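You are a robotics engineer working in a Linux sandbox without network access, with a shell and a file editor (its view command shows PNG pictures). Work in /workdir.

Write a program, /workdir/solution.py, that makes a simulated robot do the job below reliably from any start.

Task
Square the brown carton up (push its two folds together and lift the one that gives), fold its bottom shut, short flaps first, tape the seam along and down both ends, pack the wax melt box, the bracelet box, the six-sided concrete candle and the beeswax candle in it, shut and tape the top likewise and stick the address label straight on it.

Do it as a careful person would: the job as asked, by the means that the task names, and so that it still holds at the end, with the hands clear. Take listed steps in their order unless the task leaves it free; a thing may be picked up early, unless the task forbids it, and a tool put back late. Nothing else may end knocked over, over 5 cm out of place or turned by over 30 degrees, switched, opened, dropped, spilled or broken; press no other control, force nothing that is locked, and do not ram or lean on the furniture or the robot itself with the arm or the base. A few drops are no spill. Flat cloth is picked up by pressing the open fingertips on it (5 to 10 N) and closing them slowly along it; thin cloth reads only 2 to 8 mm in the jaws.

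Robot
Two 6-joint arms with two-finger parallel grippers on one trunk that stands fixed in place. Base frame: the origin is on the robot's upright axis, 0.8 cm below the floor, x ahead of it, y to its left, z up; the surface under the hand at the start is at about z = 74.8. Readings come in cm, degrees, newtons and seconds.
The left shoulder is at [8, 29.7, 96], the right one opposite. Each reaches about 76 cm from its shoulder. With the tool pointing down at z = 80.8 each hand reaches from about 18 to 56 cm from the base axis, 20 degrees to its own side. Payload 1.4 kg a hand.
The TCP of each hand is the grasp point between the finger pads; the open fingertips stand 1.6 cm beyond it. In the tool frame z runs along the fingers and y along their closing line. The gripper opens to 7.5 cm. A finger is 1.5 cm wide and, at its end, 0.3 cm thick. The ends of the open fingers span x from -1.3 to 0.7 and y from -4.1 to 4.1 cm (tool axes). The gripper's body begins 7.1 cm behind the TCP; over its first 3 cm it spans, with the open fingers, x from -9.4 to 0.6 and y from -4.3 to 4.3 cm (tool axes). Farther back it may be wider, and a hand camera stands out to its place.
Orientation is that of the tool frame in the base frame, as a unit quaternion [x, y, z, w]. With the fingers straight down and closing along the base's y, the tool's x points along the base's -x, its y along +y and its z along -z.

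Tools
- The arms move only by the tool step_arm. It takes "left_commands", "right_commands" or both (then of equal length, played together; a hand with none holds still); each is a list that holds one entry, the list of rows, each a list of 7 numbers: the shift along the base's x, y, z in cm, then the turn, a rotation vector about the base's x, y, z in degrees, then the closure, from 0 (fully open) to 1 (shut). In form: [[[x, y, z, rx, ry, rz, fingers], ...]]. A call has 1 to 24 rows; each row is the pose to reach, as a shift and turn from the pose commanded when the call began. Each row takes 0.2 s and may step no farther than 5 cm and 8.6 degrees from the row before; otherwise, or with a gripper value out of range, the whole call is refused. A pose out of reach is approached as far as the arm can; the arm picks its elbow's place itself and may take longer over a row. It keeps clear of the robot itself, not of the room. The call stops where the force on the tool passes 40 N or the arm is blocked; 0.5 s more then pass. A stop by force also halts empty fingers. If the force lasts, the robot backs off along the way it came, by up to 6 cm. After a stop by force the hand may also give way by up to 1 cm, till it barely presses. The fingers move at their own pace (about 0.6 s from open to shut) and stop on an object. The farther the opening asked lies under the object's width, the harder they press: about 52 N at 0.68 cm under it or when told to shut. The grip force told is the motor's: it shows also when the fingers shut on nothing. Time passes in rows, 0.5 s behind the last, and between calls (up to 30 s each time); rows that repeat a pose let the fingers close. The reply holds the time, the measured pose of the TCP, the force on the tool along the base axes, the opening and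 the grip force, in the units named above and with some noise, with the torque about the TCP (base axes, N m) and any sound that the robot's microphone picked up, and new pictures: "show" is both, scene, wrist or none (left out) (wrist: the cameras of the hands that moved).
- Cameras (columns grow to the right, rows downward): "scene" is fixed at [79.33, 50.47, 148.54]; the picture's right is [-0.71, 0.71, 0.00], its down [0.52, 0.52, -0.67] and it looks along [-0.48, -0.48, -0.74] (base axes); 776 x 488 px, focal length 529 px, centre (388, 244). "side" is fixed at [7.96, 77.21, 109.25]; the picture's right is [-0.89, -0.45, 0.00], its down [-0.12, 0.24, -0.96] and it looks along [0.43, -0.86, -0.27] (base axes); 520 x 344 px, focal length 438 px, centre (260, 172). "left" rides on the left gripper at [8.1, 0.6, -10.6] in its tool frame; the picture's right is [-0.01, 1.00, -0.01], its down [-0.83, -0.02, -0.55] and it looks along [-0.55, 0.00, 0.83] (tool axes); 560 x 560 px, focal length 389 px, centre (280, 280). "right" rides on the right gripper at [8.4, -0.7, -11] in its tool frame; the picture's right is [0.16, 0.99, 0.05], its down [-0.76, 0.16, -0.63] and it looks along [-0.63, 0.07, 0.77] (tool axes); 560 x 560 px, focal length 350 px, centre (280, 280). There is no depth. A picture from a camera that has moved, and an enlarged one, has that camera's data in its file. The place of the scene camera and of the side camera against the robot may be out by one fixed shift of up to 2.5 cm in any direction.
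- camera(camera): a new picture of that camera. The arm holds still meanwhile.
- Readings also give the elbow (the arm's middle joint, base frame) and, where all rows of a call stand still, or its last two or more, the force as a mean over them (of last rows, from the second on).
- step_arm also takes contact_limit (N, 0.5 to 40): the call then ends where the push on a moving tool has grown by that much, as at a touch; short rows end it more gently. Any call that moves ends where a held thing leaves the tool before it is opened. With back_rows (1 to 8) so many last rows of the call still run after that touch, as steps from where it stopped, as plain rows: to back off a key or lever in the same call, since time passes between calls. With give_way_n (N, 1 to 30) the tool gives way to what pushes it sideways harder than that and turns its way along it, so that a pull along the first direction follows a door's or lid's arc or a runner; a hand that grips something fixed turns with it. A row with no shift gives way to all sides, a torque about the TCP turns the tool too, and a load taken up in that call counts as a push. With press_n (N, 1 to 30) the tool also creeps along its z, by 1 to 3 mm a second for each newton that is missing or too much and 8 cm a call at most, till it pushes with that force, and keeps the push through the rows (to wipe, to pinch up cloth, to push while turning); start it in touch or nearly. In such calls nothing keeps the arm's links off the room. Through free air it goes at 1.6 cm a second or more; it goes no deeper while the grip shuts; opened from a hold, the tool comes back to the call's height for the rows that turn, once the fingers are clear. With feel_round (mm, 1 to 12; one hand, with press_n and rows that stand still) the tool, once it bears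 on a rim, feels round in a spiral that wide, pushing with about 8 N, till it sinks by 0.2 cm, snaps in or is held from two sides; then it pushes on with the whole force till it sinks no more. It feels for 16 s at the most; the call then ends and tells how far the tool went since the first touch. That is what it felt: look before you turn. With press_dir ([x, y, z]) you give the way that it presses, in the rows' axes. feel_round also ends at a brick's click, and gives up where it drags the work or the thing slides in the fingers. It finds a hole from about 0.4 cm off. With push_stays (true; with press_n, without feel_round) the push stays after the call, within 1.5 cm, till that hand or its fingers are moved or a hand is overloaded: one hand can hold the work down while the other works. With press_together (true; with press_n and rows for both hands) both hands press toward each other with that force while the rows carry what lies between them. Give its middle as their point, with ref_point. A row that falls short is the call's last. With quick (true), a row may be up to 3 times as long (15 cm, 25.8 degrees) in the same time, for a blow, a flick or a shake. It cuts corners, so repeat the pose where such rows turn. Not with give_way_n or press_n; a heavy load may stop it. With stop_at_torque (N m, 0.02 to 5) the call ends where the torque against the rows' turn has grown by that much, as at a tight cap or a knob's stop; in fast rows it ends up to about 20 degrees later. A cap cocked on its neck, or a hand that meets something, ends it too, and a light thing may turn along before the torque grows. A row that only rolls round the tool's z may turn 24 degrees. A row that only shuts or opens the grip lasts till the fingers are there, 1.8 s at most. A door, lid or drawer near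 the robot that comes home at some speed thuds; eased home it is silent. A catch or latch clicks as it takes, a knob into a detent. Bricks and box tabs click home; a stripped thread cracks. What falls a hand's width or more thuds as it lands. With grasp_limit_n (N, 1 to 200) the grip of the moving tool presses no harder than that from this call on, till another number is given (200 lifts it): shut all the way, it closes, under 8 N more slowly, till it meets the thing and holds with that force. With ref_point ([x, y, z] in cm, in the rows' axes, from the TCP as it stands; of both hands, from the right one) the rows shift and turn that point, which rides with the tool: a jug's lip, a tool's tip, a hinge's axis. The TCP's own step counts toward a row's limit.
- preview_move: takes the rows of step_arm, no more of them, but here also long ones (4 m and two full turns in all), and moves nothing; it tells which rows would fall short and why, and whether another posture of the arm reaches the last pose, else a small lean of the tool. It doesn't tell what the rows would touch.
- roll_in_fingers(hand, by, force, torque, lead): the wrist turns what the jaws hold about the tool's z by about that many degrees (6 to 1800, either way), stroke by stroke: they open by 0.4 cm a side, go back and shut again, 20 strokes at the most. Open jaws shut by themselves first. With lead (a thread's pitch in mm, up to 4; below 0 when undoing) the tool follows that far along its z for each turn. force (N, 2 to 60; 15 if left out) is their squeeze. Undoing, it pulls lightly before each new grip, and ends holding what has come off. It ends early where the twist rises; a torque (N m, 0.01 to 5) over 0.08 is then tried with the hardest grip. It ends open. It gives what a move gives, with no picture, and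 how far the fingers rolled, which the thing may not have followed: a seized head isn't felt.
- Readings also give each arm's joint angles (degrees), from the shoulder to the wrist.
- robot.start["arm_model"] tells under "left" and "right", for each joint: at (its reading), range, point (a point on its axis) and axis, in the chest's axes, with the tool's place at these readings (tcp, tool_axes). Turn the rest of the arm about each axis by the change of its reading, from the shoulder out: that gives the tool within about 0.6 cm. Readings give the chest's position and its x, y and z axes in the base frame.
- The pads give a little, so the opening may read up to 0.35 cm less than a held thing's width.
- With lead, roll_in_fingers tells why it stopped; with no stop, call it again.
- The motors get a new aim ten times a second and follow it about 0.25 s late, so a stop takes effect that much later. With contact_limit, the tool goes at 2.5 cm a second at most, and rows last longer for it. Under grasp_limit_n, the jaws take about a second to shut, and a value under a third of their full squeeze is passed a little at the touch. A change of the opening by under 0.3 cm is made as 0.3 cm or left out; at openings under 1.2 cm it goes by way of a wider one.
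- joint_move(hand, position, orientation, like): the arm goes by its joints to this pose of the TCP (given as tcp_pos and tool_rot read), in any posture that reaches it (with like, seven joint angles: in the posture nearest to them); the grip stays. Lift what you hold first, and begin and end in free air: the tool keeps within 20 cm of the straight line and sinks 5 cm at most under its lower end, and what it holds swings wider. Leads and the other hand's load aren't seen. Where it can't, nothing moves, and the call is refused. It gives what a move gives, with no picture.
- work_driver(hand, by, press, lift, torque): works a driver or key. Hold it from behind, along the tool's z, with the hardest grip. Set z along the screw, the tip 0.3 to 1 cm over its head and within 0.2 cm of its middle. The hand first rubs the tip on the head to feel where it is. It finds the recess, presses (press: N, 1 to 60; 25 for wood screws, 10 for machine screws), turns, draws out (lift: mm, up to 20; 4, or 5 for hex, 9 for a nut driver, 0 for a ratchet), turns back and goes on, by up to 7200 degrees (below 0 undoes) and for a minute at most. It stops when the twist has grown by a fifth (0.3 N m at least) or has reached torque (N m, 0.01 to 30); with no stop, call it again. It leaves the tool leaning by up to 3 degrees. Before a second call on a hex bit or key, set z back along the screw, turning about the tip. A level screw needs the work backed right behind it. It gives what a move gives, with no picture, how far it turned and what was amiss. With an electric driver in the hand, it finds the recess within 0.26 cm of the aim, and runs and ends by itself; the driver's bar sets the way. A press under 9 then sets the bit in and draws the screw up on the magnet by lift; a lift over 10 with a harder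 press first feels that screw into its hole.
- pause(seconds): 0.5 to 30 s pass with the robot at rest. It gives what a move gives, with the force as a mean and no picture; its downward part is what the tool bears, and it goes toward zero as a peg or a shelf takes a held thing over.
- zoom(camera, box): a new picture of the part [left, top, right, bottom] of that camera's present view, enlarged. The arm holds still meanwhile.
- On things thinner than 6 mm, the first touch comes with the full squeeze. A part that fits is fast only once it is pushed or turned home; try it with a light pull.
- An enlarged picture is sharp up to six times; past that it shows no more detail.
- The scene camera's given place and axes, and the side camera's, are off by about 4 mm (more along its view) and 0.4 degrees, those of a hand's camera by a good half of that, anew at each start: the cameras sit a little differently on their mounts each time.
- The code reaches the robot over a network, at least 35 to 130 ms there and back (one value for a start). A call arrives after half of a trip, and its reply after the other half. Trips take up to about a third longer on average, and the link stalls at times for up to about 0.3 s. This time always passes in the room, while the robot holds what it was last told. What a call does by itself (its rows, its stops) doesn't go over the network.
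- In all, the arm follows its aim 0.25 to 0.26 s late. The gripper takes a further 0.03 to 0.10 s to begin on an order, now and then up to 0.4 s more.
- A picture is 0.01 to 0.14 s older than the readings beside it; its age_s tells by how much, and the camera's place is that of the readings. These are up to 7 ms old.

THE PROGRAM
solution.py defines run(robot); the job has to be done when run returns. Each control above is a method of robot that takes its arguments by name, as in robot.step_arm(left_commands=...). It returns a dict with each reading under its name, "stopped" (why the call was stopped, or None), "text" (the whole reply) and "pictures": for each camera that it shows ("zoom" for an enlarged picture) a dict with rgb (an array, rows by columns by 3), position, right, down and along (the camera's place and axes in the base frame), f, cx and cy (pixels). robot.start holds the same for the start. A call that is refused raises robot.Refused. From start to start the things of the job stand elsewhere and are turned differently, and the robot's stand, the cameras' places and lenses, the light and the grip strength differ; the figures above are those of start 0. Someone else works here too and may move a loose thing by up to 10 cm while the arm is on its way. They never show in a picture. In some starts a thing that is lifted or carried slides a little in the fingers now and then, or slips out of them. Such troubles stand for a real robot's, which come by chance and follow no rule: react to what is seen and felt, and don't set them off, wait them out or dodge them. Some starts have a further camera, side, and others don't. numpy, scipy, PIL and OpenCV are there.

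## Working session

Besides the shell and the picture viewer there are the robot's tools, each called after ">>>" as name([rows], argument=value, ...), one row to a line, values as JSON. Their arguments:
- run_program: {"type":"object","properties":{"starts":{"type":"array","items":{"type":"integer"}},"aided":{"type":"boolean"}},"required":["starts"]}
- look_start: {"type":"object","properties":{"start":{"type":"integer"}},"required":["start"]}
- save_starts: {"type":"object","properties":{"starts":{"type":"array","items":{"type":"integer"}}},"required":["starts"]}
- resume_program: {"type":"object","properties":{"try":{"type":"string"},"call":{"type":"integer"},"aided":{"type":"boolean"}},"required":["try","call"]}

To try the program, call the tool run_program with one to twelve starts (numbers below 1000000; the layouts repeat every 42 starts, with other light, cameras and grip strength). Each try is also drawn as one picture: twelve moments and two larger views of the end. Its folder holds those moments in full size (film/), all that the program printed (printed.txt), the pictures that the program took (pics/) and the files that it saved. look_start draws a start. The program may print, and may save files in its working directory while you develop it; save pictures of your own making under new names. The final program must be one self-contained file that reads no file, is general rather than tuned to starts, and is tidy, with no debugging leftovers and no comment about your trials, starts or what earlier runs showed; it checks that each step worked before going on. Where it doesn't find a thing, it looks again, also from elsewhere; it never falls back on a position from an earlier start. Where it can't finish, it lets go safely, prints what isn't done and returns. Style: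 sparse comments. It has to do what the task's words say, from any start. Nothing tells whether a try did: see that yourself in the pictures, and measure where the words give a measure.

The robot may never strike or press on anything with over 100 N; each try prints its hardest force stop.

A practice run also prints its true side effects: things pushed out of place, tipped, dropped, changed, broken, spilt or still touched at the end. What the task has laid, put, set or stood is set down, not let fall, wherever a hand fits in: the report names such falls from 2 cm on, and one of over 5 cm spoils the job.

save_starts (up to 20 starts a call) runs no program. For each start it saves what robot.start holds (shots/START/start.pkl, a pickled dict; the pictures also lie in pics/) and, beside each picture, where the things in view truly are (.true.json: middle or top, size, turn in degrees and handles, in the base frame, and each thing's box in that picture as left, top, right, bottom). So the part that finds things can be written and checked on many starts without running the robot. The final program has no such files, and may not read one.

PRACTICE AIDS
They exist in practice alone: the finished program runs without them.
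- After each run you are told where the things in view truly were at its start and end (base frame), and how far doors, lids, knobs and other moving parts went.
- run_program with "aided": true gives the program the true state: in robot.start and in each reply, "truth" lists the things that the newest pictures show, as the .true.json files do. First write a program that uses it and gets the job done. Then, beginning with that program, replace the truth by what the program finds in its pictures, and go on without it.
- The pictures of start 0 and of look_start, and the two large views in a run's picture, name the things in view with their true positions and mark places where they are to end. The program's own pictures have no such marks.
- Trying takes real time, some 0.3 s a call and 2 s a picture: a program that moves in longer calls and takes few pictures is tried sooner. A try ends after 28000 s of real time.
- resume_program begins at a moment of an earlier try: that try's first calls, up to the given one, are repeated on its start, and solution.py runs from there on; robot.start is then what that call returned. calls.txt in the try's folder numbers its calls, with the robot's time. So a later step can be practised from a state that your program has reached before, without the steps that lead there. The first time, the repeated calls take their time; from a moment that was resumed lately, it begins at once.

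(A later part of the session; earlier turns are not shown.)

>>> run_program(starts=[153,181,182,183,184,185,186,187,188,189,190,191], aided=true)

```text
start 153: the program ran to its end; ended at 1607 s after 831 calls; force stops 0; side effects: none; picture: runs/103_start153/film.png
truly, at the start (base frame, cm): brown carton middle [38.3, 5.1, 74.2], turned -98.0 degrees; wax melt box middle [57.2, -0.5, 75.3], turned 13.0 degrees; brown carton inside top [33.6, 5.7, 81.8], turned -98.0 degrees; bracelet box middle [50.2, 20.3, 75.5], turned -119.0 degrees; six-sided concrete candle middle [38.5, 39.3, 76.3], turned 176.0 degrees; beeswax candle middle [37.9, 28.3, 78.1], turned -151.0 degrees; address label middle [44.6, -47.2, 81.5], turned -96.0 degrees; brown carton back bottom flap middle [27.2, -8.5, 75.1], turned to 0.0 degrees (shut 90.0, open 0.0); brown carton back wall middle [36.3, -9.8, 75.1], turned to 178.0 degrees (shut 90.0, open 0.0); brown carton front bottom flap middle [29.3, 6.3, 74.2], turned to 0.0 degrees (shut 90.0, open 0.0); brown carton left bottom flap middle [30.0, 9.2, 74.8], turned to 0.0 degrees (shut 90.0, open 0.0); brown carton back top flap middle [45.3, -11.0, 75.1], turned to 0.0 degrees (shut 90.0, open 0.0); brown carton left wall middle [38.7, 8.1, 74.8], turned to 2.0 degrees (shut 90.0, open 0.0); brown carton front top flap middle [47.4, 3.8, 74.2], turned to 0.0 degrees (shut 90.0, open 0.0); brown carton left top flap middle [47.4, 6.9, 74.8], turned to 0.0 degrees (shut 90.0, open 0.0); red tape gun middle [38.7, -32.0, 76.9], turned 9.0 degrees
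truly, at the end (base frame, cm): brown carton middle [46.3, 7.1, 79.5], turned 36.0 degrees; wax melt box middle [56.4, 3.7, 76.0], turned -144.0 degrees; brown carton inside top [50.8, 1.0, 74.8], turned 36.0 degrees; bracelet box middle [56.3, 4.3, 79.0], turned 36.0 degrees; six-sided concrete candle middle [46.2, -3.9, 77.0], turned 123.0 degrees; beeswax candle middle [49.1, 1.8, 78.6], turned 161.0 degrees; address label middle [54.3, -2.6, 85.0], turned -68.0 degrees; red tape gun middle [38.7, -32.4, 76.9], turned 8.0 degrees; label feeder middle [47.2, -47.5, 77.7], turned -96.0 degrees
truly, parts that move: brown carton back bottom flap turns from 90 (shut) to 0 (open) degrees: 0 at the start, -13.1 to 90.5 on the way, 90 at the end; brown carton back wall turns from 90 (shut) to 0 (open) degrees: 178 at the start, 49.8 to 178 on the way, 92.5 at the end; brown carton front bottom flap turns from 90 (shut) to 0 (open) degrees: 0 at the start, -7.9 to 90.4 on the way, 90 at the end; brown carton left bottom flap turns from 90 (shut) to 0 (open) degrees: 0 at the start, 0 to 149 on the way, 89.7 at the end; brown carton back top flap turns from 90 (shut) to 0 (open) degrees: 0 at the start, -7.5 to 90.3 on the way, 90.2 at the end; brown carton left wall turns from 90 (shut) to 0 (open) degrees: 2 at the start, 2 to 130.2 on the way, 87.5 at the end; brown carton front top flap turns from 90 (shut) to 0 (open) degrees: 0 at the start, -2.3 to 90.3 on the way, 90.2 at the end; brown carton left top flap turns from 90 (shut) to 0 (open) degrees: 0 at the start, -107.5 to 97.7 on the way, 89.9 at the end
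The label is not quite straight.
cpu 145 s, 347 MB

start 181: the program ran to its end; ended at 1270 s after 656 calls; force stops 0; side effects: none; picture: runs/103_start181/film.png
truly, at the start (base frame, cm): brown carton middle [46.9, 9.9, 74.3], turned -91.0 degrees; wax melt box middle [45.5, 40.2, 75.5], turned 21.0 degrees; brown carton inside top [42.2, 10.0, 81.9], turned -91.0 degrees; bracelet box middle [64.4, 23.8, 75.7], turned -104.0 degrees; six-sided concrete candle middle [46.3, 27.4, 76.2], turned 147.0 degrees; beeswax candle middle [56.5, 33.7, 77.8], turned -70.0 degrees; address label middle [49.2, -47.1, 81.6], turned -89.0 degrees; brown carton back bottom flap middle [37.6, -4.9, 75.2], turned to 0.0 degrees (shut 90.0, open 0.0); brown carton left bottom flap middle [38.2, 13.0, 74.9], turned to 0.0 degrees (shut 90.0, open 0.0); brown carton right bottom flap middle [37.9, -8.0, 74.5], turned to -0.0 degrees (shut 90.0, open 0.0); brown carton front bottom flap middle [37.8, 10.0, 74.3], turned to 0.0 degrees (shut 90.0, open 0.0); brown carton left wall middle [47.0, 12.9, 74.9], turned to 2.0 degrees (shut 90.0, open 0.0); brown carton back wall middle [46.7, -5.1, 75.2], turned to 178.0 degrees (shut 90.0, open 0.0); brown carton right wall middle [46.6, -8.1, 74.5], turned to 2.0 degrees (shut 90.0, open 0.0); brown carton left top flap middle [55.7, 12.8, 74.9], turned to 0.0 degrees (shut 90.0, open 0.0); brown carton back top flap middle [55.8, -5.2, 75.2], turned to 0.0 degrees (shut 90.0, open 0.0)
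truly, at the end (base frame, cm): brown carton middle [43.8, 4.4, 79.6], turned 35.0 degrees; wax melt box middle [53.8, 0.6, 76.2], turned -144.0 degrees; brown carton inside top [48.2, -1.9, 74.9], turned 35.0 degrees; bracelet box middle [53.6, 0.1, 79.2], turned -146.0 degrees; six-sided concrete candle middle [43.5, -7.1, 76.9], turned 127.0 degrees; beeswax candle middle [46.9, -1.5, 78.3], turned -140.0 degrees; address label middle [48.9, -5.1, 85.1], turned -55.0 degrees; label feeder middle [51.8, -47.0, 77.8], turned -89.0 degrees
truly, parts that move: brown carton back bottom flap turns from 90 (shut) to 0 (open) degrees: 0 at the start, -12.6 to 90.7 on the way, 90 at the end; brown carton left bottom flap turns from 90 (shut) to 0 (open) degrees: 0 at the start, 0 to 151.3 on the way, 89.7 at the end; brown carton right bottom flap turns from 90 (shut) to 0 (open) degrees: -0 at the start, -0 to 151.6 on the way, 89.7 at the end; brown carton front bottom flap turns from 90 (shut) to 0 (open) degrees: 0 at the start, -0.4 to 90.5 on the way, 90 at the end; brown carton left wall turns from 90 (shut) to 0 (open) degrees: 2 at the start, 2 to 132.2 on the way, 88.5 at the end; brown carton back wall turns from 90 (shut) to 0 (open) degrees: 178 at the start, 47.8 to 178 on the way, 91.5 at the end; brown carton right wall turns from 90 (shut) to 0 (open) degrees: 2 at the start, 2 to 132.2 on the way, 88.5 at the end; brown carton left top flap turns from 90 (shut) to 0 (open) degrees: 0 at the start, -114.5 to 99.9 on the way, 90 at the end
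cpu 106 s, 347 MB

start 182: the program ran to its end; ended at 1271 s after 643 calls; force stops 0; side effects: none; picture: runs/103_start182/film.png
truly, at the start (base frame, cm): brown carton middle [35.3, 4.8, 74.8], turned -86.0 degrees; wax melt box middle [58.3, 13.4, 75.8], turned -3.0 degrees; brown carton inside top [30.6, 4.4, 82.4], turned -86.0 degrees; bracelet box middle [45.9, 27.5, 76.0], turned 102.0 degrees; six-sided concrete candle middle [31.4, 29.8, 76.7], turned 82.0 degrees; beeswax candle middle [39.4, 43.0, 78.3], turned 68.0 degrees; address label middle [41.3, -48.3, 82.1], turned -92.0 degrees; brown carton back bottom flap middle [27.3, -10.8, 75.7], turned to 0.0 degrees (shut 90.0, open 0.0); brown carton right bottom flap middle [27.9, -13.8, 75.0], turned to -0.0 degrees (shut 90.0, open 0.0); brown carton back wall middle [36.4, -10.2, 75.7], turned to 178.0 degrees (shut 90.0, open 0.0); brown carton front bottom flap middle [26.2, 4.1, 74.8], turned to 0.0 degrees (shut 90.0, open 0.0); brown carton right wall middle [36.6, -13.2, 75.0], turned to 2.0 degrees (shut 90.0, open 0.0); brown carton left bottom flap middle [26.4, 7.2, 75.4], turned to 0.0 degrees (shut 90.0, open 0.0); brown carton left wall middle [35.1, 7.8, 75.4], turned to 2.0 degrees (shut 90.0, open 0.0); brown carton back top flap middle [45.5, -9.6, 75.7], turned to 0.0 degrees (shut 90.0, open 0.0); brown carton right top flap middle [45.3, -12.6, 75.0], turned to -0.0 degrees (shut 90.0, open 0.0)
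truly, at the end (base frame, cm): brown carton middle [43.4, 5.6, 80.1], turned 34.0 degrees; wax melt box middle [52.9, 3.0, 76.5], turned -146.0 degrees; brown carton inside top [47.7, -0.8, 75.4], turned 34.0 degrees; bracelet box middle [52.8, 3.7, 79.2], turned -144.0 degrees; six-sided concrete candle middle [42.5, -5.8, 77.4], turned 3.0 degrees; beeswax candle middle [46.0, -0.1, 78.8], turned 95.0 degrees; address label middle [48.1, -4.1, 85.6], turned -56.0 degrees; label feeder middle [43.9, -48.3, 78.3], turned -92.0 degrees; red tape gun middle [48.0, -31.5, 77.5], turned -2.0 degrees; brown carton left wall middle [39.0, -6.7, 80.1], turned to 88.8 degrees (shut 90.0, open 0.0); brown carton left top flap middle [42.1, -4.5, 85.0], turned to 90.0 degrees (shut 90.0, open 0.0)
truly, parts that move: brown carton back bottom flap turns from 90 (shut) to 0 (open) degrees: 0 at the start, -12.5 to 90.8 on the way, 90 at the end; brown carton right bottom flap turns from 90 (shut) to 0 (open) degrees: -0 at the start, -0 to 152.9 on the way, 89.7 at the end; brown carton back wall turns from 90 (shut) to 0 (open) degrees: 178 at the start, 49.5 to 178 on the way, 91.2 at the end; brown carton front bottom flap turns from 90 (shut) to 0 (open) degrees: 0 at the start, -1.5 to 90.6 on the way, 90 at the end; brown carton right wall turns from 90 (shut) to 0 (open) degrees: 2 at the start, 2 to 130.5 on the way, 88.8 at the end; brown carton left bottom flap turns from 90 (shut) to 0 (open) degrees: 0 at the start, 0 to 150.7 on the way, 89.7 at the end; brown carton left wall turns from 90 (shut) to 0 (open) degrees: 2 at the start, 2 to 130.5 on the way, 88.8 at the end; brown carton back top flap turns from 90 (shut) to 0 (open) degrees: 0 at the start, -0.8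 to 90.3 on the way, 90.3 at the end
cpu 104 s, 347 MB

start 183: the program ran to its end; ended at 1282 s after 634 calls; force stops 0; side effects: none; picture: runs/103_start183/film.png
truly, at the start (base frame, cm): brown carton middle [51.1, 15.2, 74.1], turned -73.0 degrees; wax melt box middle [33.6, 36.3, 75.4], turned -94.0 degrees; brown carton inside top [46.6, 13.8, 81.8], turned -73.0 degrees; bracelet box middle [51.5, 38.1, 75.6], turned 137.0 degrees; six-sided concrete candle middle [66.4, 19.9, 76.1], turned -38.0 degrees; beeswax candle middle [47.2, 49.0, 77.8], turned 78.0 degrees; address label middle [58.4, -37.7, 81.5], turned -79.0 degrees; brown carton back bottom flap middle [46.8, -1.8, 75.1], turned to 0.0 degrees (shut 90.0, open 0.0); brown carton right bottom flap middle [48.1, -4.6, 74.4], turned to -0.0 degrees (shut 90.0, open 0.0); brown carton front bottom flap middle [42.4, 12.5, 74.1], turned to 0.0 degrees (shut 90.0, open 0.0); brown carton left bottom flap middle [41.9, 15.5, 74.8], turned to 0.0 degrees (shut 90.0, open 0.0); brown carton back wall middle [55.6, 0.9, 75.1], turned to 178.0 degrees (shut 90.0, open 0.0); brown carton right wall middle [56.5, -2.0, 74.4], turned to 2.0 degrees (shut 90.0, open 0.0); brown carton left wall middle [50.2, 18.1, 74.8], turned to 2.0 degrees (shut 90.0, open 0.0); brown carton back top flap middle [64.3, 3.6, 75.1], turned to 0.0 degrees (shut 90.0, open 0.0); brown carton right top flap middle [64.8, 0.6, 74.4], turned to -0.0 degrees (shut 90.0, open 0.0)
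truly, at the end (base frame, cm): brown carton middle [42.8, 5.6, 79.5], turned 35.0 degrees; wax melt box middle [52.3, 1.8, 76.1], turned -145.0 degrees; brown carton inside top [47.2, -0.6, 74.7], turned 35.0 degrees; bracelet box middle [52.4, 1.7, 79.1], turned 34.0 degrees; six-sided concrete candle middle [42.1, -5.4, 76.8], turned -54.0 degrees; beeswax candle middle [45.0, -0.4, 78.3], turned -70.0 degrees; address label middle [47.2, -4.0, 85.0], turned -54.0 degrees; label feeder middle [61.0, -37.3, 77.7], turned -79.0 degrees; brown carton left wall middle [38.5, -6.8, 79.5], turned to 89.7 degrees (shut 90.0, open 0.0); brown carton left top flap middle [41.6, -4.6, 84.4], turned to 90.0 degrees (shut 90.0, open 0.0)
truly, parts that move: brown carton back bottom flap turns from 90 (shut) to 0 (open) degrees: 0 at the start, -13 to 91 on the way, 90 at the end; brown carton right bottom flap turns from 90 (shut) to 0 (open) degrees: -0 at the start, -0.1 to 152.3 on the way, 89.7 at the end; brown carton front bottom flap turns from 90 (shut) to 0 (open) degrees: 0 at the start, 0 to 90.8 on the way, 90 at the end; brown carton left bottom flap turns from 90 (shut) to 0 (open) degrees: 0 at the start, 0 to 151.7 on the way, 89.7 at the end; brown carton back wall turns from 90 (shut) to 0 (open) degrees: 178 at the start, 45 to 178 on the way, 90.3 at the end; brown carton right wall turns from 90 (shut) to 0 (open) degrees: 2 at the start, 2 to 135 on the way, 89.7 at the end; brown carton left wall turns from 90 (shut) to 0 (open) degrees: 2 at the start, 2 to 135 on the way, 89.7 at the end; brown carton back top flap turns from 90 (shut) to 0 (open) degrees: 0 at the start, -2.2 to 90.3 on the way, 90.3 at the end
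cpu 107 s, 347 MB

start 184: the program ran to its end; ended at 1363 s after 693 calls; force stops 0; side effects: none; picture: runs/103_start184/film.png
truly, at the start (base frame, cm): brown carton middle [41.2, 3.6, 74.6], turned -76.0 degrees; wax melt box middle [61.0, 28.3, 75.7], turned 59.0 degrees; brown carton inside top [36.6, 2.5, 82.3], turned -76.0 degrees; bracelet box middle [49.5, 22.1, 75.9], turned 44.0 degrees; six-sided concrete candle middle [64.8, 11.0, 76.6], turned -177.0 degrees; beeswax candle middle [49.9, 37.3, 78.3], turned 85.0 degrees; address label middle [68.3, -40.2, 81.9], turned -98.0 degrees; brown carton back bottom flap middle [35.8, -13.1, 75.5], turned to 0.0 degrees (shut 90.0, open 0.0); brown carton front bottom flap middle [32.3, 1.4, 74.6], turned to 0.0 degrees (shut 90.0, open 0.0); brown carton right bottom flap middle [36.9, -16.0, 74.9], turned to -0.0 degrees (shut 90.0, open 0.0); brown carton left bottom flap middle [32.0, 4.4, 75.3], turned to 0.0 degrees (shut 90.0, open 0.0); brown carton back wall middle [44.7, -11.0, 75.5], turned to 178.0 degrees (shut 90.0, open 0.0); brown carton right wall middle [45.4, -13.9, 74.9], turned to 2.0 degrees (shut 90.0, open 0.0); brown carton left wall middle [40.5, 6.5, 75.3], turned to 2.0 degrees (shut 90.0, open 0.0); brown carton back top flap middle [53.6, -8.8, 75.5], turned to 0.0 degrees (shut 90.0, open 0.0); brown carton right top flap middle [53.9, -11.8, 74.9], turned to -0.0 degrees (shut 90.0, open 0.0)
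truly, at the end (base frame, cm): brown carton middle [45.4, 5.9, 79.9], turned 35.0 degrees; wax melt box middle [54.4, 3.0, 76.4], turned -145.0 degrees; brown carton inside top [49.8, -0.4, 75.2], turned 35.0 degrees; bracelet box middle [55.2, 3.7, 79.3], turned 37.0 degrees; six-sided concrete candle middle [44.9, -5.6, 77.3], turned 125.0 degrees; beeswax candle middle [48.6, 0.0, 78.8], turned 110.0 degrees; address label middle [50.1, -3.9, 85.4], turned -55.0 degrees; red tape gun middle [46.1, -29.6, 77.3], turned -27.0 degrees
truly, parts that move: brown carton back bottom flap turns from 90 (shut) to 0 (open) degrees: 0 at the start, -12.2 to 90.5 on the way, 90 at the end; brown carton front bottom flap turns from 90 (shut) to 0 (open) degrees: 0 at the start, -0.3 to 90.4 on the way, 90 at the end; brown carton right bottom flap turns from 90 (shut) to 0 (open) degrees: -0 at the start, -0 to 149.6 on the way, 89.7 at the end; brown carton left bottom flap turns from 90 (shut) to 0 (open) degrees: 0 at the start, 0 to 152 on the way, 89.7 at the end; brown carton back wall turns from 90 (shut) to 0 (open) degrees: 178 at the start, 45 to 178 on the way, 91.6 at the end; brown carton right wall turns from 90 (shut) to 0 (open) degrees: 2 at the start, 2 to 135 on the way, 88.4 at the end; brown carton left wall turns from 90 (shut) to 0 (open) degrees: 2 at the start, 2 to 135 on the way, 88.4 at the end; brown carton back top flap turns from 90 (shut) to 0 (open) degrees: 0 at the start, -1.2 to 90.3 on the way, 90.3 at the end
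cpu 109 s, 347 MB

start 185: the program ran to its end; ended at 1324 s after 667 calls; force stops 0; side effects: none; picture: runs/103_start185/film.png
truly, at the start (base frame, cm): brown carton middle [48.9, 9.7, 73.9], turned -130.0 degrees; wax melt box middle [60.9, 31.3, 75.0], turned -59.0 degrees; brown carton inside top [45.2, 12.7, 81.6], turned -130.0 degrees; bracelet box middle [60.8, 42.4, 75.2], turned -92.0 degrees; six-sided concrete candle middle [43.7, 32.2, 75.9], turned 10.0 degrees; beeswax candle middle [34.5, 29.2, 77.5], turned -95.0 degrees; address label middle [52.0, -44.2, 81.3], turned -102.0 degrees; brown carton right bottom flap middle [30.6, 1.4, 74.2], turned to -0.0 degrees (shut 90.0, open 0.0); brown carton back bottom flap middle [32.3, 4.0, 74.8], turned to 0.0 degrees (shut 90.0, open 0.0); brown carton right wall middle [37.4, -4.1, 74.2], turned to 2.0 degrees (shut 90.0, open 0.0); brown carton back wall middle [39.3, -1.8, 74.8], turned to 178.0 degrees (shut 90.0, open 0.0); brown carton left bottom flap middle [44.0, 17.6, 74.6], turned to 0.0 degrees (shut 90.0, open 0.0); brown carton front bottom flap middle [41.8, 15.6, 73.9], turned to 0.0 degrees (shut 90.0, open 0.0); brown carton right top flap middle [44.1, -9.7, 74.2], turned to -0.0 degrees (shut 90.0, open 0.0); brown carton back top flap middle [46.3, -7.6, 74.8], turned to 0.0 degrees (shut 90.0, open 0.0); brown carton left wall middle [50.8, 12.1, 74.6], turned to 2.0 degrees (shut 90.0, open 0.0)
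truly, at the end (base frame, cm): brown carton middle [42.6, 4.8, 79.2], turned 36.0 degrees; wax melt box middle [52.2, 2.2, 75.7], turned 36.0 degrees; brown carton inside top [47.1, -1.4, 74.5], turned 36.0 degrees; bracelet box middle [52.4, 2.5, 78.4], turned -145.0 degrees; six-sided concrete candle middle [42.0, -6.8, 76.6], turned 5.0 degrees; beeswax candle middle [45.4, -0.8, 78.0], turned -72.0 degrees; address label middle [48.0, -4.7, 84.8], turned -54.0 degrees
truly, parts that move: brown carton right bottom flap turns from 90 (shut) to 0 (open) degrees: -0 at the start, -0 to 148.1 on the way, 89.7 at the end; brown carton back bottom flap turns from 90 (shut) to 0 (open) degrees: 0 at the start, -12.1 to 90.6 on the way, 90 at the end; brown carton right wall turns from 90 (shut) to 0 (open) degrees: 2 at the start, 2 to 132.5 on the way, 89.2 at the end; brown carton back wall turns from 90 (shut) to 0 (open) degrees: 178 at the start, 47.5 to 178 on the way, 90.8 at the end; brown carton left bottom flap turns from 90 (shut) to 0 (open) degrees: 0 at the start, 0 to 150.8 on the way, 89.7 at the end; brown carton front bottom flap turns from 90 (shut) to 0 (open) degrees: 0 at the start, -1.2 to 90.6 on the way, 90 at the end; brown carton right top flap turns from 90 (shut) to 0 (open) degrees: -0 at the start, -111.5 to 98.2 on the way, 90 at the end; brown carton back top flap turns from 90 (shut) to 0 (open) degrees: 0 at the start, -6.2 to 90.3 on the way, 90.3 at the end
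cpu 114 s, 347 MB

start 186: the program ran to its end; ended at 1429 s after 730 calls; force stops 0; side effects: none; picture: runs/103_start186/film.png
truly, at the start (base frame, cm): brown carton middle [41.8, 3.8, 74.0], turned -73.0 degrees; wax melt box middle [59.7, 20.0, 75.0], turned 93.0 degrees; brown carton inside top [37.4, 2.4, 81.6], turned -73.0 degrees; bracelet box middle [57.0, 38.5, 75.2], turned -157.0 degrees; six-sided concrete candle middle [33.4, 20.9, 75.8], turned 20.0 degrees; beeswax candle middle [45.2, 27.0, 77.4], turned 145.0 degrees; address label middle [38.5, -47.2, 81.2], turned -84.0 degrees; brown carton front bottom flap middle [33.1, 1.1, 74.0], turned to 0.0 degrees (shut 90.0, open 0.0); brown carton left bottom flap middle [32.6, 4.1, 74.6], turned to 0.0 degrees (shut 90.0, open 0.0); brown carton back bottom flap middle [37.6, -13.2, 74.8], turned to 0.0 degrees (shut 90.0, open 0.0); brown carton right bottom flap middle [38.9, -16.0, 74.1], turned to -0.0 degrees (shut 90.0, open 0.0); brown carton left wall middle [40.9, 6.7, 74.6], turned to 2.0 degrees (shut 90.0, open 0.0); brown carton back wall middle [46.3, -10.5, 74.8], turned to 178.0 degrees (shut 90.0, open 0.0); brown carton left top flap middle [49.3, 9.3, 74.6], turned to 0.0 degrees (shut 90.0, open 0.0); brown carton front top flap middle [50.6, 6.6, 74.0], turned to 0.0 degrees (shut 90.0, open 0.0); brown carton back top flap middle [55.0, -7.8, 74.8], turned to 0.0 degrees (shut 90.0, open 0.0)
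truly, at the end (base frame, cm): brown carton middle [44.6, 4.7, 79.2], turned 33.0 degrees; wax melt box middle [54.5, 0.7, 75.7], turned -148.0 degrees; brown carton inside top [48.8, -1.7, 74.5], turned 33.0 degrees; bracelet box middle [54.3, 0.8, 78.6], turned 33.0 degrees; six-sided concrete candle middle [43.7, -7.1, 76.5], turned 3.0 degrees; beeswax candle middle [47.1, -1.1, 77.7], turned 168.0 degrees; address label middle [49.0, -5.1, 84.7], turned -55.0 degrees; label feeder middle [41.1, -46.9, 77.4], turned -84.0 degrees; red tape gun middle [52.0, -26.9, 76.6], turned -44.0 degrees; brown carton left wall middle [39.9, -7.6, 79.2], turned to 90.0 degrees (shut 90.0, open 0.0); brown carton left top flap middle [43.1, -5.5, 84.1], turned to 90.0 degrees (shut 90.0, open 0.0)
truly, parts that move: brown carton front bottom flap turns from 90 (shut) to 0 (open) degrees: 0 at the start, 0 to 90.7 on the way, 90 at the end; brown carton left bottom flap turns from 90 (shut) to 0 (open) degrees: 0 at the start, 0 to 152 on the way, 89.7 at the end; brown carton back bottom flap turns from 90 (shut) to 0 (open) degrees: 0 at the start, -13.1 to 90.8 on the way, 90 at the end; brown carton right bottom flap turns from 90 (shut) to 0 (open) degrees: -0 at the start, -0.1 to 149.3 on the way, 89.7 at the end; brown carton left wall turns from 90 (shut) to 0 (open) degrees: 2 at the start, 2 to 135 on the way, 90 at the end; brown carton back wall turns from 90 (shut) to 0 (open) degrees: 178 at the start, 45 to 178 on the way, 90 at the end; brown carton left top flap turns from 90 (shut) to 0 (open) degrees: 0 at the start, -105.8 to 96.3 on the way, 90 at the end; brown carton front top flap turns from 90 (shut) to 0 (open) degrees: 0 at the start, -0.4 to 90.3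 on the way, 90.2 at the end
cpu 117 s, 347 MB

start 187: the program ran to its end; ended at 1238 s after 625 calls; force stops 0; side effects: none; picture: runs/103_start187/film.png
truly, at the start (base frame, cm): brown carton middle [44.2, 4.5, 74.1], turned -123.0 degrees; wax melt box middle [28.5, 17.3, 75.3], turned -85.0 degrees; brown carton inside top [40.3, 7.1, 81.8], turned -123.0 degrees; bracelet box middle [53.0, 20.1, 75.5], turned 68.0 degrees; six-sided concrete candle middle [33.0, 28.1, 76.1], turned -147.0 degrees; beeswax candle middle [50.0, 39.4, 77.7], turned -52.0 degrees; address label middle [39.3, -56.9, 81.4], turned -54.0 degrees; brown carton back bottom flap middle [28.5, -3.2, 75.0], turned to 0.0 degrees (shut 90.0, open 0.0); brown carton right bottom flap middle [27.2, -5.9, 74.4], turned to -0.0 degrees (shut 90.0, open 0.0); brown carton back wall middle [36.2, -8.1, 75.0], turned to 178.0 degrees (shut 90.0, open 0.0); brown carton left bottom flap middle [38.5, 11.8, 74.8], turned to 0.0 degrees (shut 90.0, open 0.0); brown carton front bottom flap middle [36.5, 9.4, 74.1], turned to 0.0 degrees (shut 90.0, open 0.0); brown carton back top flap middle [43.9, -13.0, 75.0], turned to 0.0 degrees (shut 90.0, open 0.0); brown carton left wall middle [45.9, 7.1, 74.8], turned to 2.0 degrees (shut 90.0, open 0.0); brown carton front top flap middle [51.9, -0.4, 74.1], turned to 0.0 degrees (shut 90.0, open 0.0); brown carton left top flap middle [53.2, 2.4, 74.8], turned to 0.0 degrees (shut 90.0, open 0.0)
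truly, at the end (base frame, cm): brown carton middle [42.8, 6.1, 79.4], turned 39.0 degrees; wax melt box middle [53.0, 2.6, 76.0], turned 44.0 degrees; brown carton inside top [47.7, 0.1, 74.7], turned 39.0 degrees; bracelet box middle [52.5, 2.6, 79.1], turned -141.0 degrees; six-sided concrete candle middle [43.0, -5.5, 76.8], turned -170.0 degrees; beeswax candle middle [45.5, 0.5, 78.3], turned -29.0 degrees; address label middle [48.6, -2.9, 84.9], turned -51.0 degrees; label feeder middle [41.4, -55.3, 77.7], turned -54.0 degrees; red tape gun middle [50.1, -33.2, 76.8], turned 2.0 degrees; brown carton left wall middle [39.4, -6.6, 79.4], turned to 89.2 degrees (shut 90.0, open 0.0); brown carton left top flap middle [42.4, -4.1, 84.3], turned to 89.9 degrees (shut 90.0, open 0.0)
truly, parts that move: brown carton back bottom flap turns from 90 (shut) to 0 (open) degrees: 0 at the start, -12.1 to 91.1 on the way, 90 at the end; brown carton right bottom flap turns from 90 (shut) to 0 (open) degrees: -0 at the start, -0 to 153.7 on the way, 89.7 at the end; brown carton back wall turns from 90 (shut) to 0 (open) degrees: 178 at the start, 48 to 178 on the way, 90.8 at the end; brown carton left bottom flap turns from 90 (shut) to 0 (open) degrees: 0 at the start, 0 to 165 on the way, 89.7 at the end; brown carton front bottom flap turns from 90 (shut) to 0 (open) degrees: 0 at the start, -2 to 90.9 on the way, 90 at the end; brown carton back top flap turns from 90 (shut) to 0 (open) degrees: 0 at the start, -0.6 to 90.3 on the way, 90.3 at the end; brown carton left wall turns from 90 (shut) to 0 (open) degrees: 2 at the start, 2 to 132 on the way, 89.2 at the end; brown carton front top flap turns from 90 (shut) to 0 (open) degrees: 0 at the start, -1.2 to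 90.3 on the way, 90.2 at the end
cpu 98 s, 347 MB

start 188: the program ran to its end; ended at 1405 s after 680 calls; force stops 0; side effects: none; picture: runs/103_start188/film.png
truly, at the start (base frame, cm): brown carton middle [47.9, 9.6, 73.8], turned -100.0 degrees; wax melt box middle [67.6, 2.8, 75.0], turned -102.0 degrees; brown carton inside top [43.3, 10.4, 81.5], turned -100.0 degrees; bracelet box middle [48.3, 33.5, 75.2], turned 40.0 degrees; six-sided concrete candle middle [59.9, 37.2, 75.9], turned -63.0 degrees; beeswax candle middle [39.4, 44.2, 77.6], turned 158.0 degrees; address label middle [45.0, -51.4, 81.1], turned -102.0 degrees; label feeder middle [47.5, -52.0, 77.4], turned -102.0 degrees; red tape gun middle [45.3, -29.5, 76.5], turned 36.0 degrees; brown carton left bottom flap middle [39.8, 14.1, 74.4], turned to 0.0 degrees (shut 90.0, open 0.0); brown carton front bottom flap middle [38.9, 11.2, 73.8], turned to 0.0 degrees (shut 90.0, open 0.0); brown carton left wall middle [48.4, 12.6, 74.4], turned to 2.0 degrees (shut 90.0, open 0.0); brown carton left top flap middle [57.0, 11.1, 74.4], turned to 0.0 degrees (shut 90.0, open 0.0); brown carton front top flap middle [56.9, 8.0, 73.8], turned to 0.0 degrees (shut 90.0, open 0.0); brown carton back bottom flap middle [36.3, -3.6, 74.7], turned to 0.0 degrees (shut 90.0, open 0.0); brown carton right bottom flap middle [36.2, -6.6, 74.0], turned to -0.0 degrees (shut 90.0, open 0.0)
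truly, at the end (base frame, cm): brown carton middle [44.0, 6.0, 79.1], turned 35.0 degrees; wax melt box middle [53.9, 2.4, 75.7], turned 35.0 degrees; brown carton inside top [48.4, -0.3, 74.4], turned 35.0 degrees; bracelet box middle [54.1, 2.7, 78.6], turned -144.0 degrees; six-sided concrete candle middle [43.7, -5.5, 76.6], turned -44.0 degrees; beeswax candle middle [46.8, 0.5, 78.0], turned -178.0 degrees; address label middle [48.9, -4.1, 84.6], turned -55.0 degrees; label feeder middle [47.5, -52.0, 77.4], turned -102.0 degrees; red tape gun middle [45.5, -29.3, 76.5], turned 34.0 degrees; brown carton left wall middle [39.7, -6.4, 79.1], turned to 89.6 degrees (shut 90.0, open 0.0); brown carton left top flap middle [42.8, -4.2, 84.0], turned to 90.0 degrees (shut 90.0, open 0.0)
truly, parts that move: brown carton left bottom flap turns from 90 (shut) to 0 (open) degrees: 0 at the start, 0 to 153.1 on the way, 89.7 at the end; brown carton front bottom flap turns from 90 (shut) to 0 (open) degrees: 0 at the start, 0 to 90.8 on the way, 90 at the end; brown carton left wall turns from 90 (shut) to 0 (open) degrees: 2 at the start, 2 to 135 on the way, 89.6 at the end; brown carton left top flap turns from 90 (shut) to 0 (open) degrees: 0 at the start, -109.8 to 99.8 on the way, 90 at the end; brown carton front top flap turns from 90 (shut) to 0 (open) degrees: 0 at the start, -2.6 to 90.3 on the way, 90.2 at the end; brown carton back bottom flap turns from 90 (shut) to 0 (open) degrees: 0 at the start, -12.5 to 90.9 on the way, 90 at the end; brown carton right bottom flap turns from 90 (shut) to 0 (open) degrees: -0 at the start, -0 to 152.5 on the way, 89.7 at the end; brown carton back wall turns from 90 (shut) to 0 (open) degrees: 178 at the start,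 45 to 178 on the way, 90.4 at the end
cpu 143 s, 347 MB

start 189: the program ran to its end; ended at 1832 s after 956 calls; force stops 0; side effects: none; picture: runs/103_start189/film.png
truly, at the start (base frame, cm): brown carton middle [32.7, 16.4, 73.7], turned -92.0 degrees; wax melt box middle [35.4, 31.9, 74.9], turned 161.0 degrees; brown carton inside top [28.0, 16.6, 81.3], turned -92.0 degrees; bracelet box middle [47.9, 40.3, 75.1], turned 161.0 degrees; six-sided concrete candle middle [37.5, 41.4, 75.5], turned -77.0 degrees; beeswax candle middle [56.3, 25.8, 77.1], turned 109.0 degrees; address label middle [41.4, -40.1, 81.0], turned -120.0 degrees; brown carton back bottom flap middle [22.9, 1.8, 74.6], turned to 0.0 degrees (shut 90.0, open 0.0); brown carton back wall middle [32.0, 1.4, 74.6], turned to 178.0 degrees (shut 90.0, open 0.0); brown carton back top flap middle [41.2, 1.1, 74.6], turned to 0.0 degrees (shut 90.0, open 0.0); brown carton front bottom flap middle [23.5, 16.8, 73.7], turned to 0.0 degrees (shut 90.0, open 0.0); brown carton left bottom flap middle [24.1, 19.8, 74.3], turned to 0.0 degrees (shut 90.0, open 0.0); brown carton left wall middle [32.8, 19.4, 74.3], turned to 2.0 degrees (shut 90.0, open 0.0); brown carton front top flap middle [41.8, 16.0, 73.7], turned to 0.0 degrees (shut 90.0, open 0.0); brown carton left top flap middle [41.5, 19.1, 74.3], turned to 0.0 degrees (shut 90.0, open 0.0); red tape gun middle [52.2, -19.4, 76.4], turned 26.0 degrees
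truly, at the end (base frame, cm): brown carton middle [45.6, 5.1, 79.0], turned 36.0 degrees; wax melt box middle [55.2, 1.6, 75.6], turned -146.0 degrees; bracelet box middle [55.3, 2.0, 78.5], turned 36.0 degrees; six-sided concrete candle middle [45.2, -6.8, 76.2], turned -54.0 degrees; beeswax candle middle [48.3, -1.1, 77.6], turned -49.0 degrees; address label middle [50.2, -5.1, 84.5], turned -55.0 degrees; label feeder middle [43.6, -41.4, 77.2], turned -120.0 degrees; red tape gun middle [43.6, -23.8, 78.4], turned 2.0 degrees; brown carton left wall middle [41.6, -7.5, 79.0], turned to 90.2 degrees (shut 90.0, open 0.0); brown carton left top flap middle [44.6, -5.2, 83.9], turned to 89.9 degrees (shut 90.0, open 0.0)
truly, parts that move: brown carton back bottom flap turns from 90 (shut) to 0 (open) degrees: 0 at the start, -10.6 to 90.6 on the way, 90 at the end; brown carton back wall turns from 90 (shut) to 0 (open) degrees: 178 at the start, 45.4 to 178 on the way, 89.8 at the end; brown carton back top flap turns from 90 (shut) to 0 (open) degrees: 0 at the start, -5.7 to 90.3 on the way, 90.2 at the end; brown carton front bottom flap turns from 90 (shut) to 0 (open) degrees: 0 at the start, -0.1 to 90.6 on the way, 90 at the end; brown carton left bottom flap turns from 90 (shut) to 0 (open) degrees: 0 at the start, 0 to 154.3 on the way, 89.7 at the end; brown carton left wall turns from 90 (shut) to 0 (open) degrees: 2 at the start, 2 to 134.6 on the way, 90.2 at the end; brown carton front top flap turns from 90 (shut) to 0 (open) degrees: 0 at the start, -8.8 to 90.3 on the way, 90.2 at the end; brown carton left top flap turns from 90 (shut) to 0 (open) degrees: 0 at the start, -104.9 to 95 on the way, 89.9 at the end
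FAILED 17 put_gun_back Failed('the tape gun was not found')
cpu 276 s, 347 MB

start 190: the program ran to its end; ended at 1342 s after 662 calls; force stops 0; side effects: none; picture: runs/103_start190/film.png
truly, at the start (base frame, cm): brown carton middle [43.5, 17.3, 73.8], turned -2.0 degrees; wax melt box middle [36.0, 40.3, 74.9], turned 123.0 degrees; brown carton inside top [43.3, 12.6, 81.5], turned -2.0 degrees; bracelet box middle [62.1, 47.6, 75.1], turned 158.0 degrees; six-sided concrete candle middle [40.7, 58.5, 75.6], turned -95.0 degrees; beeswax candle middle [29.0, 30.7, 77.2], turned -48.0 degrees; address label middle [47.9, -39.2, 81.2], turned -58.0 degrees; brown carton left top flap middle [40.9, 26.2, 74.5], turned to 0.0 degrees (shut 90.0, open 0.0); brown carton left bottom flap middle [40.1, 8.7, 74.5], turned to 0.0 degrees (shut 90.0, open 0.0); brown carton front top flap middle [43.9, 26.5, 73.8], turned to 0.0 degrees (shut 90.0, open 0.0); brown carton front bottom flap middle [43.1, 8.2, 73.8], turned to 0.0 degrees (shut 90.0, open 0.0); brown carton left wall middle [40.5, 17.5, 74.5], turned to 2.0 degrees (shut 90.0, open 0.0); red tape gun middle [44.1, -15.7, 76.5], turned 55.0 degrees; brown carton back top flap middle [58.9, 25.8, 74.7], turned to 0.0 degrees (shut 90.0, open 0.0); brown carton back bottom flap middle [58.1, 7.6, 74.7], turned to 0.0 degrees (shut 90.0, open 0.0); brown carton back wall middle [58.5, 16.7, 74.7], turned to 178.0 degrees (shut 90.0, open 0.0)
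truly, at the end (base frame, cm): brown carton middle [44.3, 5.6, 79.1], turned 35.0 degrees; wax melt box middle [53.7, 2.9, 75.6], turned 35.0 degrees; brown carton inside top [48.7, -0.6, 74.4], turned 35.0 degrees; bracelet box middle [53.9, 3.2, 78.4], turned -144.0 degrees; six-sided concrete candle middle [43.5, -6.2, 76.4], turned -114.0 degrees; beeswax candle middle [47.2, 0.1, 77.7], turned -26.0 degrees; address label middle [49.3, -3.5, 84.6], turned -54.0 degrees; label feeder middle [50.1, -37.8, 77.4], turned -58.0 degrees; red tape gun middle [49.1, -21.8, 76.5], turned 25.0 degrees; brown carton left wall middle [40.1, -6.7, 79.1], turned to 88.5 degrees (shut 90.0, open 0.0); brown carton left top flap middle [43.2, -4.4, 84.1], turned to 90.0 degrees (shut 90.0, open 0.0)
truly, parts that move: brown carton left top flap turns from 90 (shut) to 0 (open) degrees: 0 at the start, -109.2 to 99.3 on the way, 90 at the end; brown carton left bottom flap turns from 90 (shut) to 0 (open) degrees: 0 at the start, 0 to 153.7 on the way, 89.7 at the end; brown carton front top flap turns from 90 (shut) to 0 (open) degrees: 0 at the start, -0.5 to 90.3 on the way, 90.2 at the end; brown carton front bottom flap turns from 90 (shut) to 0 (open) degrees: 0 at the start, -1.6 to 90.5 on the way, 90 at the end; brown carton left wall turns from 90 (shut) to 0 (open) degrees: 2 at the start, 2 to 130.3 on the way, 88.5 at the end; brown carton back top flap turns from 90 (shut) to 0 (open) degrees: 0 at the start, -1.4 to 90.3 on the way, 90.3 at the end; brown carton back bottom flap turns from 90 (shut) to 0 (open) degrees: 0 at the start, -12.9 to 90.6 on the way, 90 at the end; brown carton back wall turns from 90 (shut) to 0 (open) degrees: 178 at the start,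 49.7 to 178 on the way, 91.5 at the end
cpu 116 s, 348 MB

start 191: the program ran to its end; ended at 1272 s after 641 calls; force stops 0; side effects: none; picture: runs/103_start191/film.png
truly, at the start (base frame, cm): brown carton middle [37.3, 3.6, 75.2], turned -99.0 degrees; wax melt box middle [61.3, 12.8, 76.3], turned -77.0 degrees; brown carton inside top [32.6, 4.3, 82.8], turned -99.0 degrees; bracelet box middle [35.7, 40.9, 76.5], turned 148.0 degrees; six-sided concrete candle middle [30.7, 25.5, 77.1], turned -99.0 degrees; beeswax candle middle [53.5, 23.5, 78.7], turned 128.0 degrees; address label middle [44.6, -47.4, 82.5], turned -74.0 degrees; brown carton back bottom flap middle [25.9, -9.8, 76.1], turned to 0.0 degrees (shut 90.0, open 0.0); brown carton back wall middle [34.9, -11.2, 76.1], turned to 178.0 degrees (shut 90.0, open 0.0); brown carton front bottom flap middle [28.2, 5.0, 75.2], turned to 0.0 degrees (shut 90.0, open 0.0); brown carton left bottom flap middle [29.1, 7.9, 75.8], turned to 0.0 degrees (shut 90.0, open 0.0); brown carton back top flap middle [44.0, -12.6, 76.1], turned to 0.0 degrees (shut 90.0, open 0.0); brown carton left wall middle [37.7, 6.6, 75.8], turned to 2.0 degrees (shut 90.0, open 0.0); brown carton front top flap middle [46.3, 2.2, 75.2], turned to 0.0 degrees (shut 90.0, open 0.0); brown carton left top flap middle [46.4, 5.2, 75.8], turned to 0.0 degrees (shut 90.0, open 0.0); red tape gun middle [49.3, -25.7, 77.9], turned -8.0 degrees
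truly, at the end (base frame, cm): brown carton middle [43.7, 4.5, 80.5], turned 34.0 degrees; wax melt box middle [53.2, 1.6, 77.0], turned 33.0 degrees; brown carton inside top [47.9, -1.9, 75.8], turned 34.0 degrees; bracelet box middle [53.4, 2.2, 79.7], turned 34.0 degrees; six-sided concrete candle middle [43.1, -7.3, 77.8], turned -116.0 degrees; beeswax candle middle [46.6, -0.9, 79.2], turned -87.0 degrees; address label middle [48.2, -5.3, 86.0], turned -55.0 degrees; label feeder middle [47.1, -46.7, 78.7], turned -74.0 degrees; red tape gun middle [49.3, -25.8, 77.9], turned -7.0 degrees; brown carton left wall middle [39.2, -7.7, 80.5], turned to 88.1 degrees (shut 90.0, open 0.0); brown carton left top flap middle [42.3, -5.5, 85.4], turned to 90.0 degrees (shut 90.0, open 0.0)
truly, parts that move: brown carton back bottom flap turns from 90 (shut) to 0 (open) degrees: 0 at the start, -11.9 to 90.5 on the way, 90 at the end; brown carton back wall turns from 90 (shut) to 0 (open) degrees: 178 at the start, 49.6 to 178 on the way, 91.9 at the end; brown carton front bottom flap turns from 90 (shut) to 0 (open) degrees: 0 at the start, -1.9 to 90.4 on the way, 90 at the end; brown carton left bottom flap turns from 90 (shut) to 0 (open) degrees: 0 at the start, 0 to 148.4 on the way, 89.7 at the end; brown carton back top flap turns from 90 (shut) to 0 (open) degrees: 0 at the start, -6.3 to 90.3 on the way, 90.3 at the end; brown carton left wall turns from 90 (shut) to 0 (open) degrees: 2 at the start, 2 to 130.4 on the way, 88.1 at the end; brown carton front top flap turns from 90 (shut) to 0 (open) degrees: 0 at the start, -8.4 to 90.3 on the way, 90.2 at the end; brown carton left top flap turns from 90 (shut) to 0 (open) degrees: 0 at the start, -110.8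 to 100.5 on the way, 90 at the end
cpu 102 s, 347 MB
```

```bash
cd /workdir; dev/s2.sh 103; cat src/i_pack.py | sed -n 175,260p
```

```text
#153 1:42@94s [53 110s 1 (left hand): the held thing left the tool] 17:813@1577s 
#181 17:639@1247s 
#182 17:626@1250s 
#183 10:328@706s [387 799s 6 (left hand): the held thing left the tool] 17:616@1253s 
#184 10:363@751s [466 908s the concrete candle is not where it was set down] 17:676@1340s 
#185 1:43@90s [67 130s 6 (left hand): the held thing left the tool] 17:643@1283s 
#186 1:43@88s [95 163s 6 (left hand): the held thing left the tool] [106 179s 6 (left hand): the held thing left the tool] [133 214s 6 (right hand): the held thing left the tool] 17:713@1402s 
#187 10:329@673s [417 826s 6 (left hand): the held thing left the tool] 17:624@1237s 
#188 1:42@88s [80 156s 6 (left hand): the held thing left the tool] 17:663@1382s 
#189 12:494@988s [519 1039s row 1 (row 1: the arm would meet the other arm; short by 1.1 cm and 0.0 degrees)] 17:688@1392s [698 1409s 14 (right hand): the held thing left the tool] [751 1487s the tape gun was not found] [802 1572s the tape gun was not found] [853 1660s the tape gun was not found] [904 1744s the tape gun was not found] [955 1826s the tape gun was not found] 
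#190 17:644@1311s 
#191 17:624@1247s 
        azimuth, dip, flip, height = grid(range(-50, 61, 5), (8, 12, 16, 22), (1, -1), (1.6, 2.2, 2.8, 3.4))
        grasp, lay = pinch_label(azimuth, dip, flip), lay_label(azimuth, flip, top, height)
        q = np.concatenate([postures(arm, self.feeder.x, [grasp, above(grasp, 0, 4), above(grasp, 8, 3)]),
                            postures(arm, carton.x, [lay, above(lay, 0, 7), above(lay, 6)])], 1)
        gaps = self.rig.gap(arm, q, 1.2, carton.shape, True)
        cost = (abs(azimuth - 25) / 60 + abs(dip - 12) / 12 + abs(height - 2) / 2
                + lack(gaps[:, :3].min(1), 1.5) + lack(gaps[:, 3:].min(1), .7))
        best, flaw = self.rig.choose({arm: q}, cost, 1.5, opening=2, shape=self.obstacles(self.feeder, carton), alone=True)
        log('label', flaw, azimuth[best], dip[best], flip[best], height[best], margin(q[best]).round(), gaps[best])
        return one_of(grasp, best), one_of(lay, best)

    def plan_pressing(self, top):
        """How the left fingers get at the label while the right ones hold it."""
        tilt, azimuth, roll = grid(range(20, 66, 5), range(-140, -19, 10), range(-60, 61, 20))
        R = leaning(tilt, azimuth, azimuth + roll)
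        q = postures(self.left, self.carton.x, [press_label(top, R, x, z) for x, z in ((3, 5), (0, 2), (0, 0))])
        best, flaw = self.rig.choose({self.left: q}, abs(tilt - 35) / 80 + abs(roll) / 120, 1.5, opening=0,
                                     shape=self.obstacles(self.carton))
        log('press', flaw, tilt[best], azimuth[best], roll[best], margin(q[best]).round())
        return partial(press_label, top, R[best])

    def take_label(self, grasp):
        arm, site = self.right, self.feeder.x
        ready = above(grasp, 0, 4)._replace(grip=closure(2 + self.rig.attempt / 2))
        self.go(arm, site, ready)
        track = self.settle(arm, site, ready)
        self.play(track, {arm: [grasp]})
        self.rig.grip(arm, 1, 20)
        if arm.width < LABEL_IN_JAWS:
            self.rig.grip(arm, ready.grip)
            self.play(track, {arm: [ready]})
            raise Failed('the label is not in the fingers')
        self.play(track, {arm: [above(grasp, 2, 1)]}, .5)
        self.play(track, {arm: [above(grasp, 8, 3)]})
        arm.carry(upright([cuboid(-4, 5.7, -3.8, 3.8, 4, 8)], site))

    def label(self):
        rig, left, right = self.rig, self.left, self.right
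        top = rim_height(self.carton.x) + BOARD
        if not len(right.load) or right.width < LABEL_IN_JAWS:
            right.let_go()
            self.find(right, self.feeder)
            grasp, self.laying = self.plan_label(top)
            self.take_label(grasp)
        self.watch(left)
        rig.stand_by(left)
        site, lay = self.carton.x, self.laying
        self.go(right, site, above(lay, 6), .6)
        track = self.settle(right, site, above(lay, 6))
        self.play(track, {right: [lay]}, .6)
        right.let_go()
        press = self.plan_pressing(top)
        self.go(left, site, press(3.4, 5))
        self.play(site, {left: [press(3.4, 0), press(3.4, 0, 9)]}, .7, rest=4)
        away = unit((lay.point - press(3.4, 0).point) * (X + Y))
        self.play(track, {right: [lay._replace(grip=.85)]}, rest=4)
        self.play(track, {right: [lay._replace(point=lay.point + far * away - low * Z) for far, low in ((3.5, .7), (6.5, 0))]}, .6)
        self.play(site, {left: [press(3.4, 2), press(0, 2), press(0, 0), press(0, 0, 8)]}, .7)
        self.play(site, {left: [press(0, 2), press(-4, 2), press(-4, 0), press(-4, 0, 8), press(-4, 5)]}, .7)
        rig.stand_by(right)
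        self.find_label()

    def find_label(self):
        """Where the label lies on the carton."""
        views = self.watch(*self.rig.arms)
        spot = self.carton.site_of(np.r_[LABEL_SPOT + (rim_height(self.carton.x) + BOARD) * Z, 0])
        found = best_fit(label_shape, search(label_shape, spot, 5, range(-24, 25, 8), views), (1, 1, 0, 5), views)
        log('stuck', found.evidence, (found.x[:3] - self.carton.x[:3]) @ spin(spot[3]), found.x[3] - spot[3])
        if found.evidence < SURE:
            raise Failed('the label is not on the carton')
        return found.x

    def smooth_label(self):
        site, arm = self.find_label(), self.left
        self.rig.stand_by(self.right)
        R = self.plan_pressing(site[2] - self.level)(0, 0).R
        spots = [vec(x, y, 0) for y in (1.8, -1.8) for x in np.sign(y) * vec(4.3, 0, -4.3)]
        self.go(arm, site, Aim(spots[0] + 4 * Z, R, 1))
        self.play(site, {arm: [Aim(spot + up * Z, R, 1, -down * Z) for spot in spots
                               for up, down in ((1.5, 0), (0, 0), (0, 10), (0, 10), (0, 10), (1.5, 0))]})
        self.rig.stand_by(arm)
        if abs(site[3] - self.carton.x[3]) > 6:
            print('The label is not quite straight.')
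```

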